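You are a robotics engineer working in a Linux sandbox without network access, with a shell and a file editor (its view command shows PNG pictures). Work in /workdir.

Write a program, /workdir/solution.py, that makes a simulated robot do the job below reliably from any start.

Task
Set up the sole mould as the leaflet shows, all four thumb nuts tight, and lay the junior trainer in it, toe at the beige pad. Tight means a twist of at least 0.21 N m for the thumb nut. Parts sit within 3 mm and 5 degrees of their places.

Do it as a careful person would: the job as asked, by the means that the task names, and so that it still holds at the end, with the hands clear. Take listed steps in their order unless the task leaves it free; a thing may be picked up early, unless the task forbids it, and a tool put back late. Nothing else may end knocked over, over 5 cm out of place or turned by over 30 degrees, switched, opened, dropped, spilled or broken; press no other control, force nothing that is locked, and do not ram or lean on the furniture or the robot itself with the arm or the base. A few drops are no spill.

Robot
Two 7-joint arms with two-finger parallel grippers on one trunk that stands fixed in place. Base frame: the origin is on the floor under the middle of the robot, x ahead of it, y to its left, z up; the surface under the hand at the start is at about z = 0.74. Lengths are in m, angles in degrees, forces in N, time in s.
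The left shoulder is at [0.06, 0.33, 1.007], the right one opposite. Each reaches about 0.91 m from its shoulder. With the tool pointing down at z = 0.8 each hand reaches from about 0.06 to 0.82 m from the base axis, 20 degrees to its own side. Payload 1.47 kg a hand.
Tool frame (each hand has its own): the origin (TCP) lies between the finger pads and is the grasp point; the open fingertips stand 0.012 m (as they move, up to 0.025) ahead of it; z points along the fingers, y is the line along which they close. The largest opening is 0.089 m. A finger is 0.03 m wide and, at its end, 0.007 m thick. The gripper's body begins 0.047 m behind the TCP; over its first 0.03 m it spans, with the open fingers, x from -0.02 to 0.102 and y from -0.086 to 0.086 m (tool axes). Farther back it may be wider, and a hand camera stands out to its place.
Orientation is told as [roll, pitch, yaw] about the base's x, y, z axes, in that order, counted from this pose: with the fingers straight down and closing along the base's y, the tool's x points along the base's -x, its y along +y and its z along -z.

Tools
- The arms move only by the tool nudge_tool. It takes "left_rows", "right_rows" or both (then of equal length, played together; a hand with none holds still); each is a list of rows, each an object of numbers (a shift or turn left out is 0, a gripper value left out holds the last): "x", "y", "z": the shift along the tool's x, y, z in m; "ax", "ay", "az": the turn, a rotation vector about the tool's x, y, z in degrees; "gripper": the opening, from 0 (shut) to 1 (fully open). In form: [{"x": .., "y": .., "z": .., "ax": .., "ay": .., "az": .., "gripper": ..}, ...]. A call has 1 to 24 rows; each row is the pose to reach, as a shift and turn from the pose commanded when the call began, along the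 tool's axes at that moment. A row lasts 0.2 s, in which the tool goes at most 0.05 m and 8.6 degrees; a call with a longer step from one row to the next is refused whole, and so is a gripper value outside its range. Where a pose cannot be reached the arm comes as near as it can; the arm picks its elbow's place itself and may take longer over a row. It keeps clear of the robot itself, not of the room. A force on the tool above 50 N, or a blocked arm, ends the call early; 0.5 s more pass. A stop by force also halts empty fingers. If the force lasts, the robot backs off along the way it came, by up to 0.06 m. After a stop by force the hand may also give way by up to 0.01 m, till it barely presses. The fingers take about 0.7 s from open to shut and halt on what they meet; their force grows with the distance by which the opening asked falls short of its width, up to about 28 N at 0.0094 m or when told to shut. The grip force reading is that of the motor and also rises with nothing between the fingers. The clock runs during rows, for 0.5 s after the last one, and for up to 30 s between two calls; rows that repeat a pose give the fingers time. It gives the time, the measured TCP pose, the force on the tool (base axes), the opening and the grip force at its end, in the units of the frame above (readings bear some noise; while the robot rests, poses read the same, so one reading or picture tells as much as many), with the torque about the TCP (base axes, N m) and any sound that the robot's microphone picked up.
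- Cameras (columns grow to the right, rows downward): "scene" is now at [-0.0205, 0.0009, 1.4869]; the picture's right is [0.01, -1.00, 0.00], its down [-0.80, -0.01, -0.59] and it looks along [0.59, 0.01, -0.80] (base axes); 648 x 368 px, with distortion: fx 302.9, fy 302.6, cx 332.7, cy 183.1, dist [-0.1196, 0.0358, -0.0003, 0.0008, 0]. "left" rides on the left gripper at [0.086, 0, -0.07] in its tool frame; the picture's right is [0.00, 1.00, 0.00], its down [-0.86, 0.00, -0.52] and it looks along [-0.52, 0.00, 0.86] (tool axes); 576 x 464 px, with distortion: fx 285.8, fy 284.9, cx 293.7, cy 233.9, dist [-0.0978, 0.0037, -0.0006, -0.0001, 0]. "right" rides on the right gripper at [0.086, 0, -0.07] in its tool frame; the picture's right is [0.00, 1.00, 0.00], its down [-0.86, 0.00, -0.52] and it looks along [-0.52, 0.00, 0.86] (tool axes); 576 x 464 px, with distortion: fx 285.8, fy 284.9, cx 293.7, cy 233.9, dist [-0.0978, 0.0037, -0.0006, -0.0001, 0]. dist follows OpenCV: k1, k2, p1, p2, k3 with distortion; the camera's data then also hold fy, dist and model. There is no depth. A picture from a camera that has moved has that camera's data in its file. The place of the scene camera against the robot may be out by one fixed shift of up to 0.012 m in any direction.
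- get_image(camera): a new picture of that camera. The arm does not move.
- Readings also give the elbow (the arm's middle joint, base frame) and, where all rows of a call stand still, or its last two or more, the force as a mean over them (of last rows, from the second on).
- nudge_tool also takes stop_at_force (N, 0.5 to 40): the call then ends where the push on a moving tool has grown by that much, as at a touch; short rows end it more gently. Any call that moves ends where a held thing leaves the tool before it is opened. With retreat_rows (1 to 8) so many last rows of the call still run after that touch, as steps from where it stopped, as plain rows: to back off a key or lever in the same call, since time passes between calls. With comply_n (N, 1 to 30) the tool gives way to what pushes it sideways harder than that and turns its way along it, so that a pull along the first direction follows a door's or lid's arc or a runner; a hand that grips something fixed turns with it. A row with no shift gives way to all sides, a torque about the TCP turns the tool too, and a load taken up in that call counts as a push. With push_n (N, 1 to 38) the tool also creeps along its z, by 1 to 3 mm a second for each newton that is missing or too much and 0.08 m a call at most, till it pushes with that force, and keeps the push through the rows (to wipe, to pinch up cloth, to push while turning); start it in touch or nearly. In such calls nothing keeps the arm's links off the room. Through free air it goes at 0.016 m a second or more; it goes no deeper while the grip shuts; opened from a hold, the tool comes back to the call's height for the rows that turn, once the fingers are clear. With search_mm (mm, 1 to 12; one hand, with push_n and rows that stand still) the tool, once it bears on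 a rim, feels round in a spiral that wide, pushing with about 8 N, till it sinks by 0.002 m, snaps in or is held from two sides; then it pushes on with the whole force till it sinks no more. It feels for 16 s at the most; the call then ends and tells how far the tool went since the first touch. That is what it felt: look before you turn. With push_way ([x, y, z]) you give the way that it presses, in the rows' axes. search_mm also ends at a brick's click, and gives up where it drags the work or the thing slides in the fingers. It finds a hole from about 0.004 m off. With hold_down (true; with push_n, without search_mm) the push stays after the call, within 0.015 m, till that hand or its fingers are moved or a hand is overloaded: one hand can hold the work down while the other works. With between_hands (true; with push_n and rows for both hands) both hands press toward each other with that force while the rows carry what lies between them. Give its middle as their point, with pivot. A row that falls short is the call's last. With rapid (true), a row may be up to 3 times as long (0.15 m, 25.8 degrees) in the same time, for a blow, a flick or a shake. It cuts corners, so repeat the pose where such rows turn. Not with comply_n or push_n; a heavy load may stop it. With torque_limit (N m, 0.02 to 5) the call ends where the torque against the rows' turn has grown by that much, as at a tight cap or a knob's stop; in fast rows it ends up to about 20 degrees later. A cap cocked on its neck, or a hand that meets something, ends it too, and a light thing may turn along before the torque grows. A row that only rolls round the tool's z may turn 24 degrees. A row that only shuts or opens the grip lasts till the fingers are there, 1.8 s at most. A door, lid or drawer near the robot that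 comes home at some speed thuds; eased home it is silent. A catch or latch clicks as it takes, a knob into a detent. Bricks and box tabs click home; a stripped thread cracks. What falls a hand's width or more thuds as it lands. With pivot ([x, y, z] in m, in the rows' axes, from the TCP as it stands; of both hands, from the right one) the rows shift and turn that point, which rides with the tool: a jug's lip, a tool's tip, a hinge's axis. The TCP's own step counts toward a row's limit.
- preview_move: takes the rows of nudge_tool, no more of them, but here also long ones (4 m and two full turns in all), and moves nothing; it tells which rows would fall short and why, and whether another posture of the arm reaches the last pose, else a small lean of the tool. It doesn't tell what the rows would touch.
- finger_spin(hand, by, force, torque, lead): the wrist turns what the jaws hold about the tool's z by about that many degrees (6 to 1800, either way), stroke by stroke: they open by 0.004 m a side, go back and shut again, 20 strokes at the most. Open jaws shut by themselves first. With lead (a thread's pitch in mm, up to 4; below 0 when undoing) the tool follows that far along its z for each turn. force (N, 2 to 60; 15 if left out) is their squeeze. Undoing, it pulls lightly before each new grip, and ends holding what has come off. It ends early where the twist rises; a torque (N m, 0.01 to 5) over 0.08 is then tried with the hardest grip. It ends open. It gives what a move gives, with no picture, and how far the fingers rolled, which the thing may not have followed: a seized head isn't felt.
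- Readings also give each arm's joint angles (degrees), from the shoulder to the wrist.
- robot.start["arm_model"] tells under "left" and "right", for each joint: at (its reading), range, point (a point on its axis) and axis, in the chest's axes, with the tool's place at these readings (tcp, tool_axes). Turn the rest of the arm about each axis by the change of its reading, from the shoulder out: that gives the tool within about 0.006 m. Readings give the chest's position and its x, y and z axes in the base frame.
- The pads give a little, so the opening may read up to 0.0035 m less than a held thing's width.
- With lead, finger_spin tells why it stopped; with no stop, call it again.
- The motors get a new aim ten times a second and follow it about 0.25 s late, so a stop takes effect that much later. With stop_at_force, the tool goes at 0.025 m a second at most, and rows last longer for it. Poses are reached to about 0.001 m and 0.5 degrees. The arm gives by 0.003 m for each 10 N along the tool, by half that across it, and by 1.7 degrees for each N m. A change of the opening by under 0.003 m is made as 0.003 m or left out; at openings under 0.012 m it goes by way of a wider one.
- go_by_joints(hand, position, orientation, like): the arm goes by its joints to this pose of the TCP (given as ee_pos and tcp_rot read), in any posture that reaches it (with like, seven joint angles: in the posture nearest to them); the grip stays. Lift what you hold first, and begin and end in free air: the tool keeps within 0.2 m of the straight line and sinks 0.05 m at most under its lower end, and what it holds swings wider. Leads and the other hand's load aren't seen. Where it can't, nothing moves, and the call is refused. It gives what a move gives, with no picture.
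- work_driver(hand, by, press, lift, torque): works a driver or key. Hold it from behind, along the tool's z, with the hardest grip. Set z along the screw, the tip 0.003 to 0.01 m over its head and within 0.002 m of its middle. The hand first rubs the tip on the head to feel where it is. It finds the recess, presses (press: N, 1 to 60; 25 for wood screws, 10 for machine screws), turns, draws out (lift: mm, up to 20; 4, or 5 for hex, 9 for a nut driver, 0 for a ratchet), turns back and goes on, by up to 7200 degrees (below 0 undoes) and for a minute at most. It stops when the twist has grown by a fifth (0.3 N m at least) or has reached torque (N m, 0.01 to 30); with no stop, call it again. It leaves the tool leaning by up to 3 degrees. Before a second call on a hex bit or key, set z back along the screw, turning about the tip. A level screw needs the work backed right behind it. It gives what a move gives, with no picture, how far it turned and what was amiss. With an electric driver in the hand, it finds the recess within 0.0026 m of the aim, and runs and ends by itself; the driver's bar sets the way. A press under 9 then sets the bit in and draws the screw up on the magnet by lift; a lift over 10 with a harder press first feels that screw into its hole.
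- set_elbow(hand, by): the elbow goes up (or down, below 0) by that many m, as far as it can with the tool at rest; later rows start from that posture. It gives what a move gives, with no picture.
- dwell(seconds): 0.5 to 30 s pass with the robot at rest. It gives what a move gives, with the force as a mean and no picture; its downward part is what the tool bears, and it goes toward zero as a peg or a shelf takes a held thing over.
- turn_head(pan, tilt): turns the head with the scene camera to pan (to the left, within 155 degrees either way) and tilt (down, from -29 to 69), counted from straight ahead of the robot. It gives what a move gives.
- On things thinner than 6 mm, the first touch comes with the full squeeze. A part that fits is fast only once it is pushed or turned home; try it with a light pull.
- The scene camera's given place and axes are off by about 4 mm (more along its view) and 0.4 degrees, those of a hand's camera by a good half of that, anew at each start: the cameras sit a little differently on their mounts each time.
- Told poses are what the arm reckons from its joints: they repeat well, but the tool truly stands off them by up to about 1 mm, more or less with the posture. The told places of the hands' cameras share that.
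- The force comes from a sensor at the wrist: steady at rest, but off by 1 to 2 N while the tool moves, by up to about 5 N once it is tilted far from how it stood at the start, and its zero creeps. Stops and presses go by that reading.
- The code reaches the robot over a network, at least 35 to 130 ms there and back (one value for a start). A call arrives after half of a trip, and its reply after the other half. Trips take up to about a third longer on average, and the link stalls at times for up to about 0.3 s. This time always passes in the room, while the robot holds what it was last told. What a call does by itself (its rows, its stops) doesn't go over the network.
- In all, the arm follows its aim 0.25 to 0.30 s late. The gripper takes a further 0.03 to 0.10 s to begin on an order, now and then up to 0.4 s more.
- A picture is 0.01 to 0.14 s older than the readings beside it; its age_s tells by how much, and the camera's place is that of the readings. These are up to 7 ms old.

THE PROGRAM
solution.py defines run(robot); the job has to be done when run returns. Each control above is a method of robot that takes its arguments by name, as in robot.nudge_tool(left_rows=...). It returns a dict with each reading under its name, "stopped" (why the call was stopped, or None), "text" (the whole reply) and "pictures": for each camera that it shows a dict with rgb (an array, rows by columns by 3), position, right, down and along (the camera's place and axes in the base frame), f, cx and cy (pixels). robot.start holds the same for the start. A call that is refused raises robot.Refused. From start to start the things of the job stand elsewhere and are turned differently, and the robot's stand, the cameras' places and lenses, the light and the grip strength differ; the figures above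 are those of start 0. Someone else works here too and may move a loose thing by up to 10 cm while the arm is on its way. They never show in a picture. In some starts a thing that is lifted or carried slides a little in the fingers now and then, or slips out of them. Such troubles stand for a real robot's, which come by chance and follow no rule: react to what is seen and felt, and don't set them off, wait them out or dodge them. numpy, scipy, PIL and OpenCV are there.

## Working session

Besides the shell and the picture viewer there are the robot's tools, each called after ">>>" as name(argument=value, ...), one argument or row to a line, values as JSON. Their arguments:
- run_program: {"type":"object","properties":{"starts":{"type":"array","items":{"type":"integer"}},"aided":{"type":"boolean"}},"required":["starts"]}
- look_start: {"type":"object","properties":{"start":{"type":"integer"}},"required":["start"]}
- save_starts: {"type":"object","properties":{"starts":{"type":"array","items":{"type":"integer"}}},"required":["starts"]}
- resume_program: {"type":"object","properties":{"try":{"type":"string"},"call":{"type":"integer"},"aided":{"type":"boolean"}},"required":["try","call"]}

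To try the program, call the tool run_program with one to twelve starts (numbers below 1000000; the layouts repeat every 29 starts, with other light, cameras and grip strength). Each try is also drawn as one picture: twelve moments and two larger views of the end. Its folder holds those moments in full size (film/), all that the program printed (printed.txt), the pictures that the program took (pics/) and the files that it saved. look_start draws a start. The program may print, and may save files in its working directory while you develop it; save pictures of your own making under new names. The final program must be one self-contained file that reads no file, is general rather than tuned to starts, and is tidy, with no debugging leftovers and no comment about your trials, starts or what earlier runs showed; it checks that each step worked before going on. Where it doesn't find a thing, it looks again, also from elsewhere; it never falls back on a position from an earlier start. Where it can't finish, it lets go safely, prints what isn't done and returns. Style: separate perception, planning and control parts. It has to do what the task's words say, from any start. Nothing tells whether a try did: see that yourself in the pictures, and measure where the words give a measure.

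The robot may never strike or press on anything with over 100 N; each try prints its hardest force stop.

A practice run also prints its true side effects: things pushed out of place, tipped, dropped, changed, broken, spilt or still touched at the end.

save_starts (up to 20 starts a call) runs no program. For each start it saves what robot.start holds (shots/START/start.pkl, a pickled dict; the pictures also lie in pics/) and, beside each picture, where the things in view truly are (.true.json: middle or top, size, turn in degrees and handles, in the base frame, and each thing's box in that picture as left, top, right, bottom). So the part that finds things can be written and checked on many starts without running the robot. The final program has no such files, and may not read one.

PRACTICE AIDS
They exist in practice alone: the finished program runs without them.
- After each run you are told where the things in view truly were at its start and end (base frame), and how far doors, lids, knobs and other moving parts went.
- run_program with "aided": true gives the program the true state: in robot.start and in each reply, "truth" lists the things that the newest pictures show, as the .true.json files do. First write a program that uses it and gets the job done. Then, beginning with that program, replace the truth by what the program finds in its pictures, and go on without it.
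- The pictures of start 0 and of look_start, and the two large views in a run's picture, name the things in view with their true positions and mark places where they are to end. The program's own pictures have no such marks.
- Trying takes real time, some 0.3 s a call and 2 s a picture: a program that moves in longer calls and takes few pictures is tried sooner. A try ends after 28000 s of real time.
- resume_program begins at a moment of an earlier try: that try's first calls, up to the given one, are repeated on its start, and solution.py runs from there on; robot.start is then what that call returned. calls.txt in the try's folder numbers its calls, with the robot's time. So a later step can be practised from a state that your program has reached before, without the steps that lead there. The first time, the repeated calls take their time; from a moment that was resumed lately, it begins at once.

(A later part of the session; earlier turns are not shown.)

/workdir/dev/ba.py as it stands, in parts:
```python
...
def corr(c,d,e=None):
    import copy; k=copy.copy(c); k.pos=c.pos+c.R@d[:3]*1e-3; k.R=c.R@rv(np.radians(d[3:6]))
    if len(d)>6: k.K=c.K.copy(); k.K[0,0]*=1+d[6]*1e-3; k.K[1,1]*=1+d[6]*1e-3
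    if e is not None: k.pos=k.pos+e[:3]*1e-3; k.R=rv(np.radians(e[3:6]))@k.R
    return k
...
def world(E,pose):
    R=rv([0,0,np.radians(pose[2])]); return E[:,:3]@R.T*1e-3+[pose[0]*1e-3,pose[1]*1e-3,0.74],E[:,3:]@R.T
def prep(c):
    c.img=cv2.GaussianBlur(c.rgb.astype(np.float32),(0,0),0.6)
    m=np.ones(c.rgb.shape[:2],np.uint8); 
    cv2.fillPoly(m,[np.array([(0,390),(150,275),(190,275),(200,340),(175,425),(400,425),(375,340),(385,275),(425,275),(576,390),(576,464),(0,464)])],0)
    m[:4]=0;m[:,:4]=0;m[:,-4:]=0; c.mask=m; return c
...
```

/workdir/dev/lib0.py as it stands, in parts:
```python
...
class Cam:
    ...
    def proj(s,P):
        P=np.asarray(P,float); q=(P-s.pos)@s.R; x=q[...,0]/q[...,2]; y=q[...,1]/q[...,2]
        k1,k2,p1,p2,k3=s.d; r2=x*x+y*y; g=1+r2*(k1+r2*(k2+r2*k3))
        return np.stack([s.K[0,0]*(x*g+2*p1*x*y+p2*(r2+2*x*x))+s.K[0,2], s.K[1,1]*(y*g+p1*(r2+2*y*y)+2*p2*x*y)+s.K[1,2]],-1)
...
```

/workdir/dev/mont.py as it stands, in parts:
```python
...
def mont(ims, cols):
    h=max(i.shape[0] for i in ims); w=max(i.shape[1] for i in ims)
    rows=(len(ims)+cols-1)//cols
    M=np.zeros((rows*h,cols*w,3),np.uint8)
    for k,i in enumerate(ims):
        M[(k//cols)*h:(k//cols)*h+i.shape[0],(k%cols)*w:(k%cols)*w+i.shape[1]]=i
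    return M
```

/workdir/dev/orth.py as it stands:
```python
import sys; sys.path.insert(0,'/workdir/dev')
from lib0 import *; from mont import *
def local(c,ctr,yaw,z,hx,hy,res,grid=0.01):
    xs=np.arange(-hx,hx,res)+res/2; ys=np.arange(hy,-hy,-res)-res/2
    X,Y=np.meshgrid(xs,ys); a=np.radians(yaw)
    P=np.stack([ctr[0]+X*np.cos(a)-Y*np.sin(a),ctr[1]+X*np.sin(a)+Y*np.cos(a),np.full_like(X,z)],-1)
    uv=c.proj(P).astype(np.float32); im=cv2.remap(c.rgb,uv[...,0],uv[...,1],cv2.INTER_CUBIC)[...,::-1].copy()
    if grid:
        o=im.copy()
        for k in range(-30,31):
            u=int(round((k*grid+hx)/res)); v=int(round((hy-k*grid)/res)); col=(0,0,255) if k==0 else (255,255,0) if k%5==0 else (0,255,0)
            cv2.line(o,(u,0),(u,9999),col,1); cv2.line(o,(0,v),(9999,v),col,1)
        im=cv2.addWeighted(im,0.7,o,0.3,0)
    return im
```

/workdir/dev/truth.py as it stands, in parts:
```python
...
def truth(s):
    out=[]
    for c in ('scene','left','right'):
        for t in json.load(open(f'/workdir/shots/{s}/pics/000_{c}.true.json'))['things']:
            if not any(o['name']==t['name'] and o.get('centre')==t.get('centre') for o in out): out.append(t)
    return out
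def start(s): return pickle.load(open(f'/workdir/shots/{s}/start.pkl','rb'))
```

View /workdir/tmp/a.png

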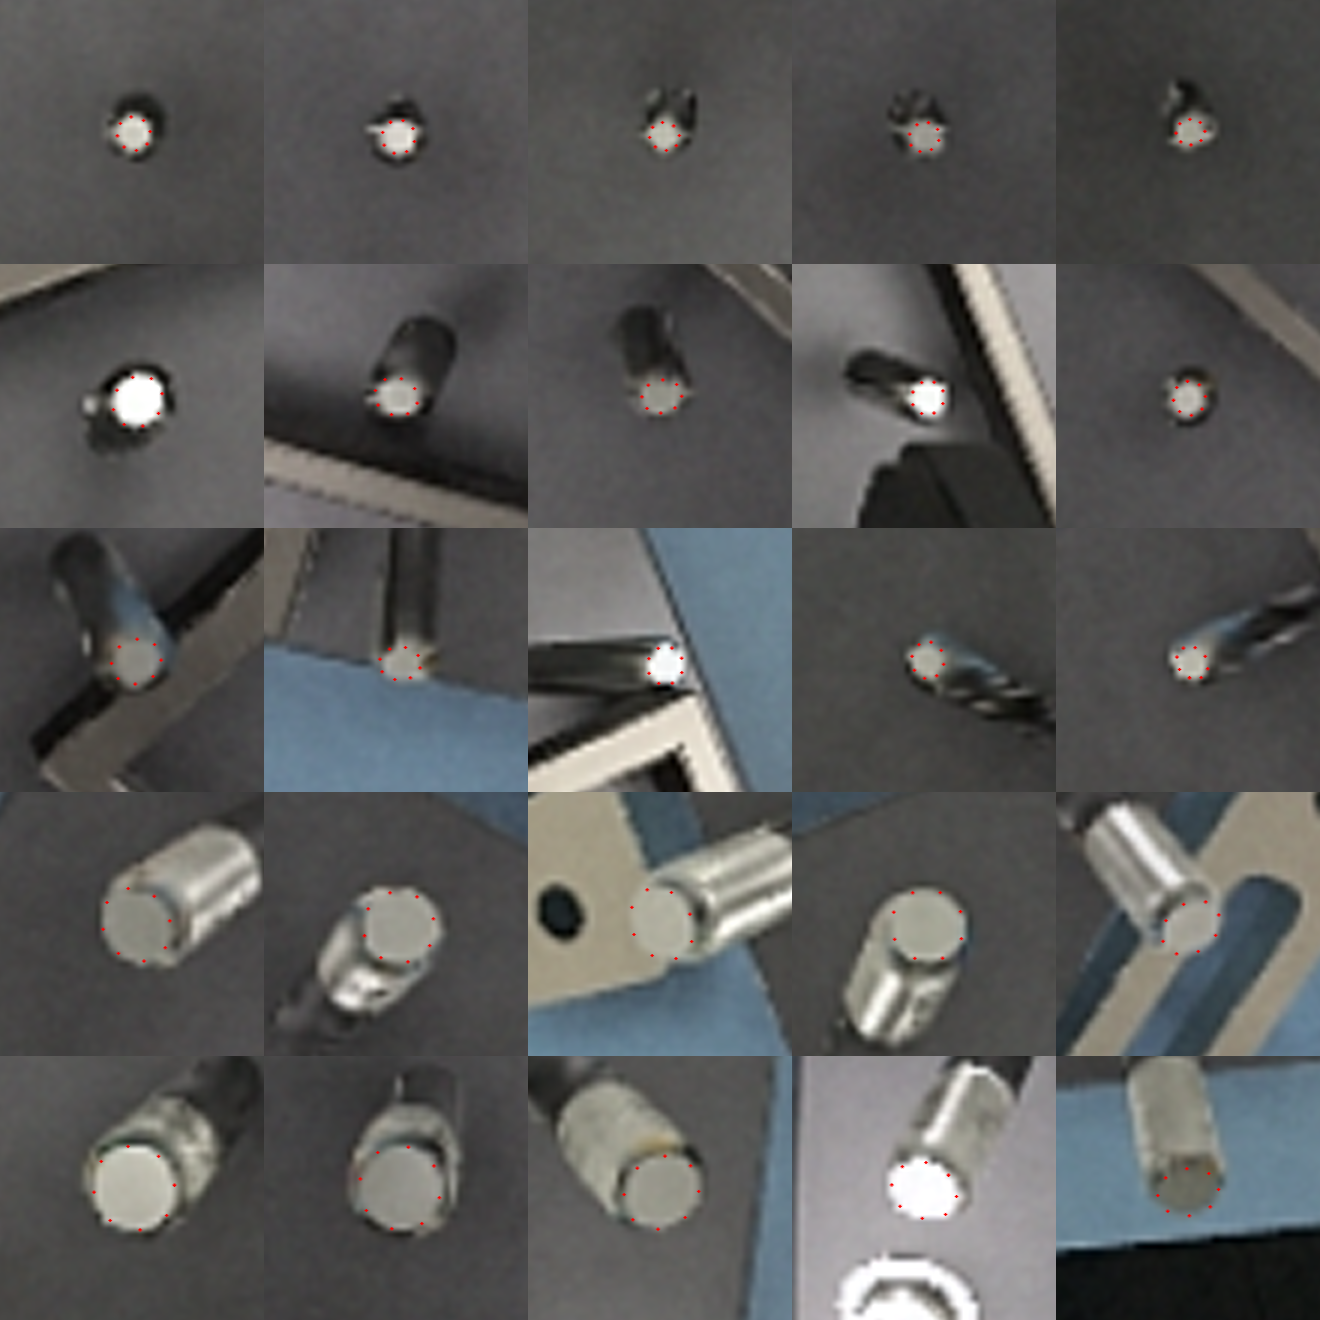

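View /workdir/tmp/b.png

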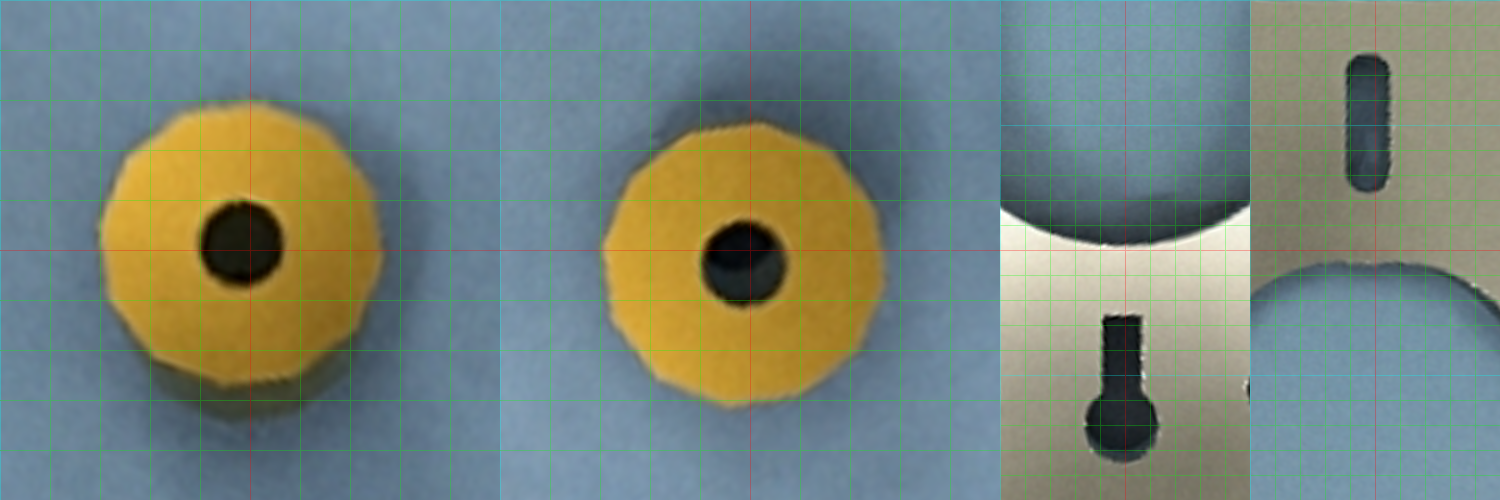

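```bash
cd /workdir
cd dev; cat > colours.py <<'E'
from ba import *; from truth import *
from collections import defaultdict
np.set_printoptions(precision=2,suppress=True,linewidth=200)
pts={'brown sole pad':[(0,0),(20,70),(-15,-50)],'wall block':[(0,10),(0,-10)],'slotted cover':[(11,30),(-11,-30),(0,66)],'yellow side pad':[(0,0),(0,25)],'grey heel pad':[(0,-20),(45,20),(-45,20)],'beige toe pad':[(0,20),(48,-10),(-48,-10)],'heel clamp plate':[(18,-15),(48,20),(-48,20)],'toe clamp plate':[(18,20),(48,-10),(-48,-10)],'junior trainer':[(0,-62),(10,-55)]}
D=defaultdict(list); TB=[]
for s in range(29):
    d=start(s)
    for h in('left','right'):
        c=prep(Cam(d['pictures'][h])); im=cv2.blur(c.rgb.astype(np.float32),(3,3))+1
        blue=(im[...,2]>1.15*im[...,0])&(im[...,2]>1.03*im[...,1])&(im[...,1]>1.05*im[...,0])&(im[...,1]>60)&(c.mask>0)
        tb=np.median(im[blue],0); TB.append(tb)
        n=np.log(im/tb); f=np.stack([n[...,0]-n[...,2],n[...,1]-(n[...,0]+n[...,2])/2,n[...,1]],-1)
        D['table']+=list(f[blue][::500])
        for t in truth(s):
            if t['tilt']: continue
            for x,y in pts[t['name']]:
                P,_=world(np.array([[x,y,t['foot_top_z'][1]*1000-740,0,0,0]]),(t['centre'][0]*1000,t['centre'][1]*1000,t['yaw']))
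                if (P[0]-c.pos)@c.R[:,2]<0.1 or np.linalg.norm((P[0]-c.pos)[:2])>0.42: continue
                u,v=c.proj(P)[0].round().astype(int)
                if 0<u<575 and 0<v<463 and c.mask[v,u]: D[t['name']].append(f[v,u])
TB=np.array(TB); print(TB.min(0),TB.max(0),np.percentile(np.log(TB[:,0]/TB[:,2]),[0,50,100]))
for k,v in D.items(): print(k.ljust(18),len(v),*np.percentile(v,[2,10,50,90,98],axis=0).T)
E
python3 colours.py; python3 - <<'E'
from ba import *
pose,dl,dr,_=pickle.load(open('/workdir/tmp/base_cal.pkl','rb'))
L=pickle.load(open('/workdir/runs/005_start0/views.pkl','rb'))
cam=lambda i:corr(prep(Cam(L[i][2])),dl if L[i][1]=='left' else dr)
cv2.imwrite('/workdir/tmp/a.png',np.hstack([local(cam(i),(0.575,-0.391),-59,z,0.05,0.13,0.0003) for i,z in ((50,0.841),(51,0.841),(52,0.841),(51,0.76))]))
cv2.imwrite('/workdir/tmp/b.png',mont([L[i][2]['rgb'][...,::-1] for i in (53,54,55,56,57,59)],3))
E
```

```text
[ 91.22 112.56 122.  ] [140.22 173.33 193.78] [-0.45 -0.35 -0.22]
table              8730 [-0.32 -0.03  0.    0.05  0.14] [-0.03 -0.02 -0.    0.01  0.12] [-0.66 -0.4   0.    0.11  0.18]
wall block         93 [0.26 0.35 0.43 0.46 0.48] [-0.03 -0.02 -0.01 -0.01 -0.01] [-0.07  0.06  0.15  0.22  0.6 ]
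slotted cover      157 [0.23 0.34 0.46 0.52 0.56] [-0.02 -0.02 -0.01  0.    0.01] [-0.3  -0.14  0.03  0.11  0.15]
yellow side pad    210 [1.59 1.7  1.88 1.96 2.03] [0.39 0.44 0.51 0.55 0.56] [0.21 0.25 0.31 0.35 0.38]
grey heel pad      111 [0.34 0.35 0.36 0.37 0.38] [-0.05 -0.04 -0.04 -0.03 -0.03] [-0.18 -0.13 -0.06  0.02  0.04]
beige toe pad      86 [0.68 0.71 0.73 0.75 0.76] [0.03 0.04 0.04 0.05 0.06] [0.2  0.23 0.29 0.35 0.38]
heel clamp plate   31 [0.45 0.49 0.51 0.52 0.53] [-0.01 -0.01 -0.    0.01  0.01] [0.03 0.04 0.1  0.29 0.57]
brown sole pad     95 [1.28 1.3  1.33 1.36 1.38] [-0.31 -0.31 -0.3  -0.29 -0.28] [-0.8  -0.77 -0.73 -0.69 -0.67]
junior trainer     43 [0.22 0.49 0.5  0.52 0.56] [0.03 0.08 0.1  0.11 0.11] [-0.34  0.11  0.41  0.47  0.48]
toe clamp plate    31 [0.48 0.49 0.51 0.53 0.54] [-0.01 -0.01  0.    0.01  0.02] [0.05 0.06 0.09 0.15 0.16]
```

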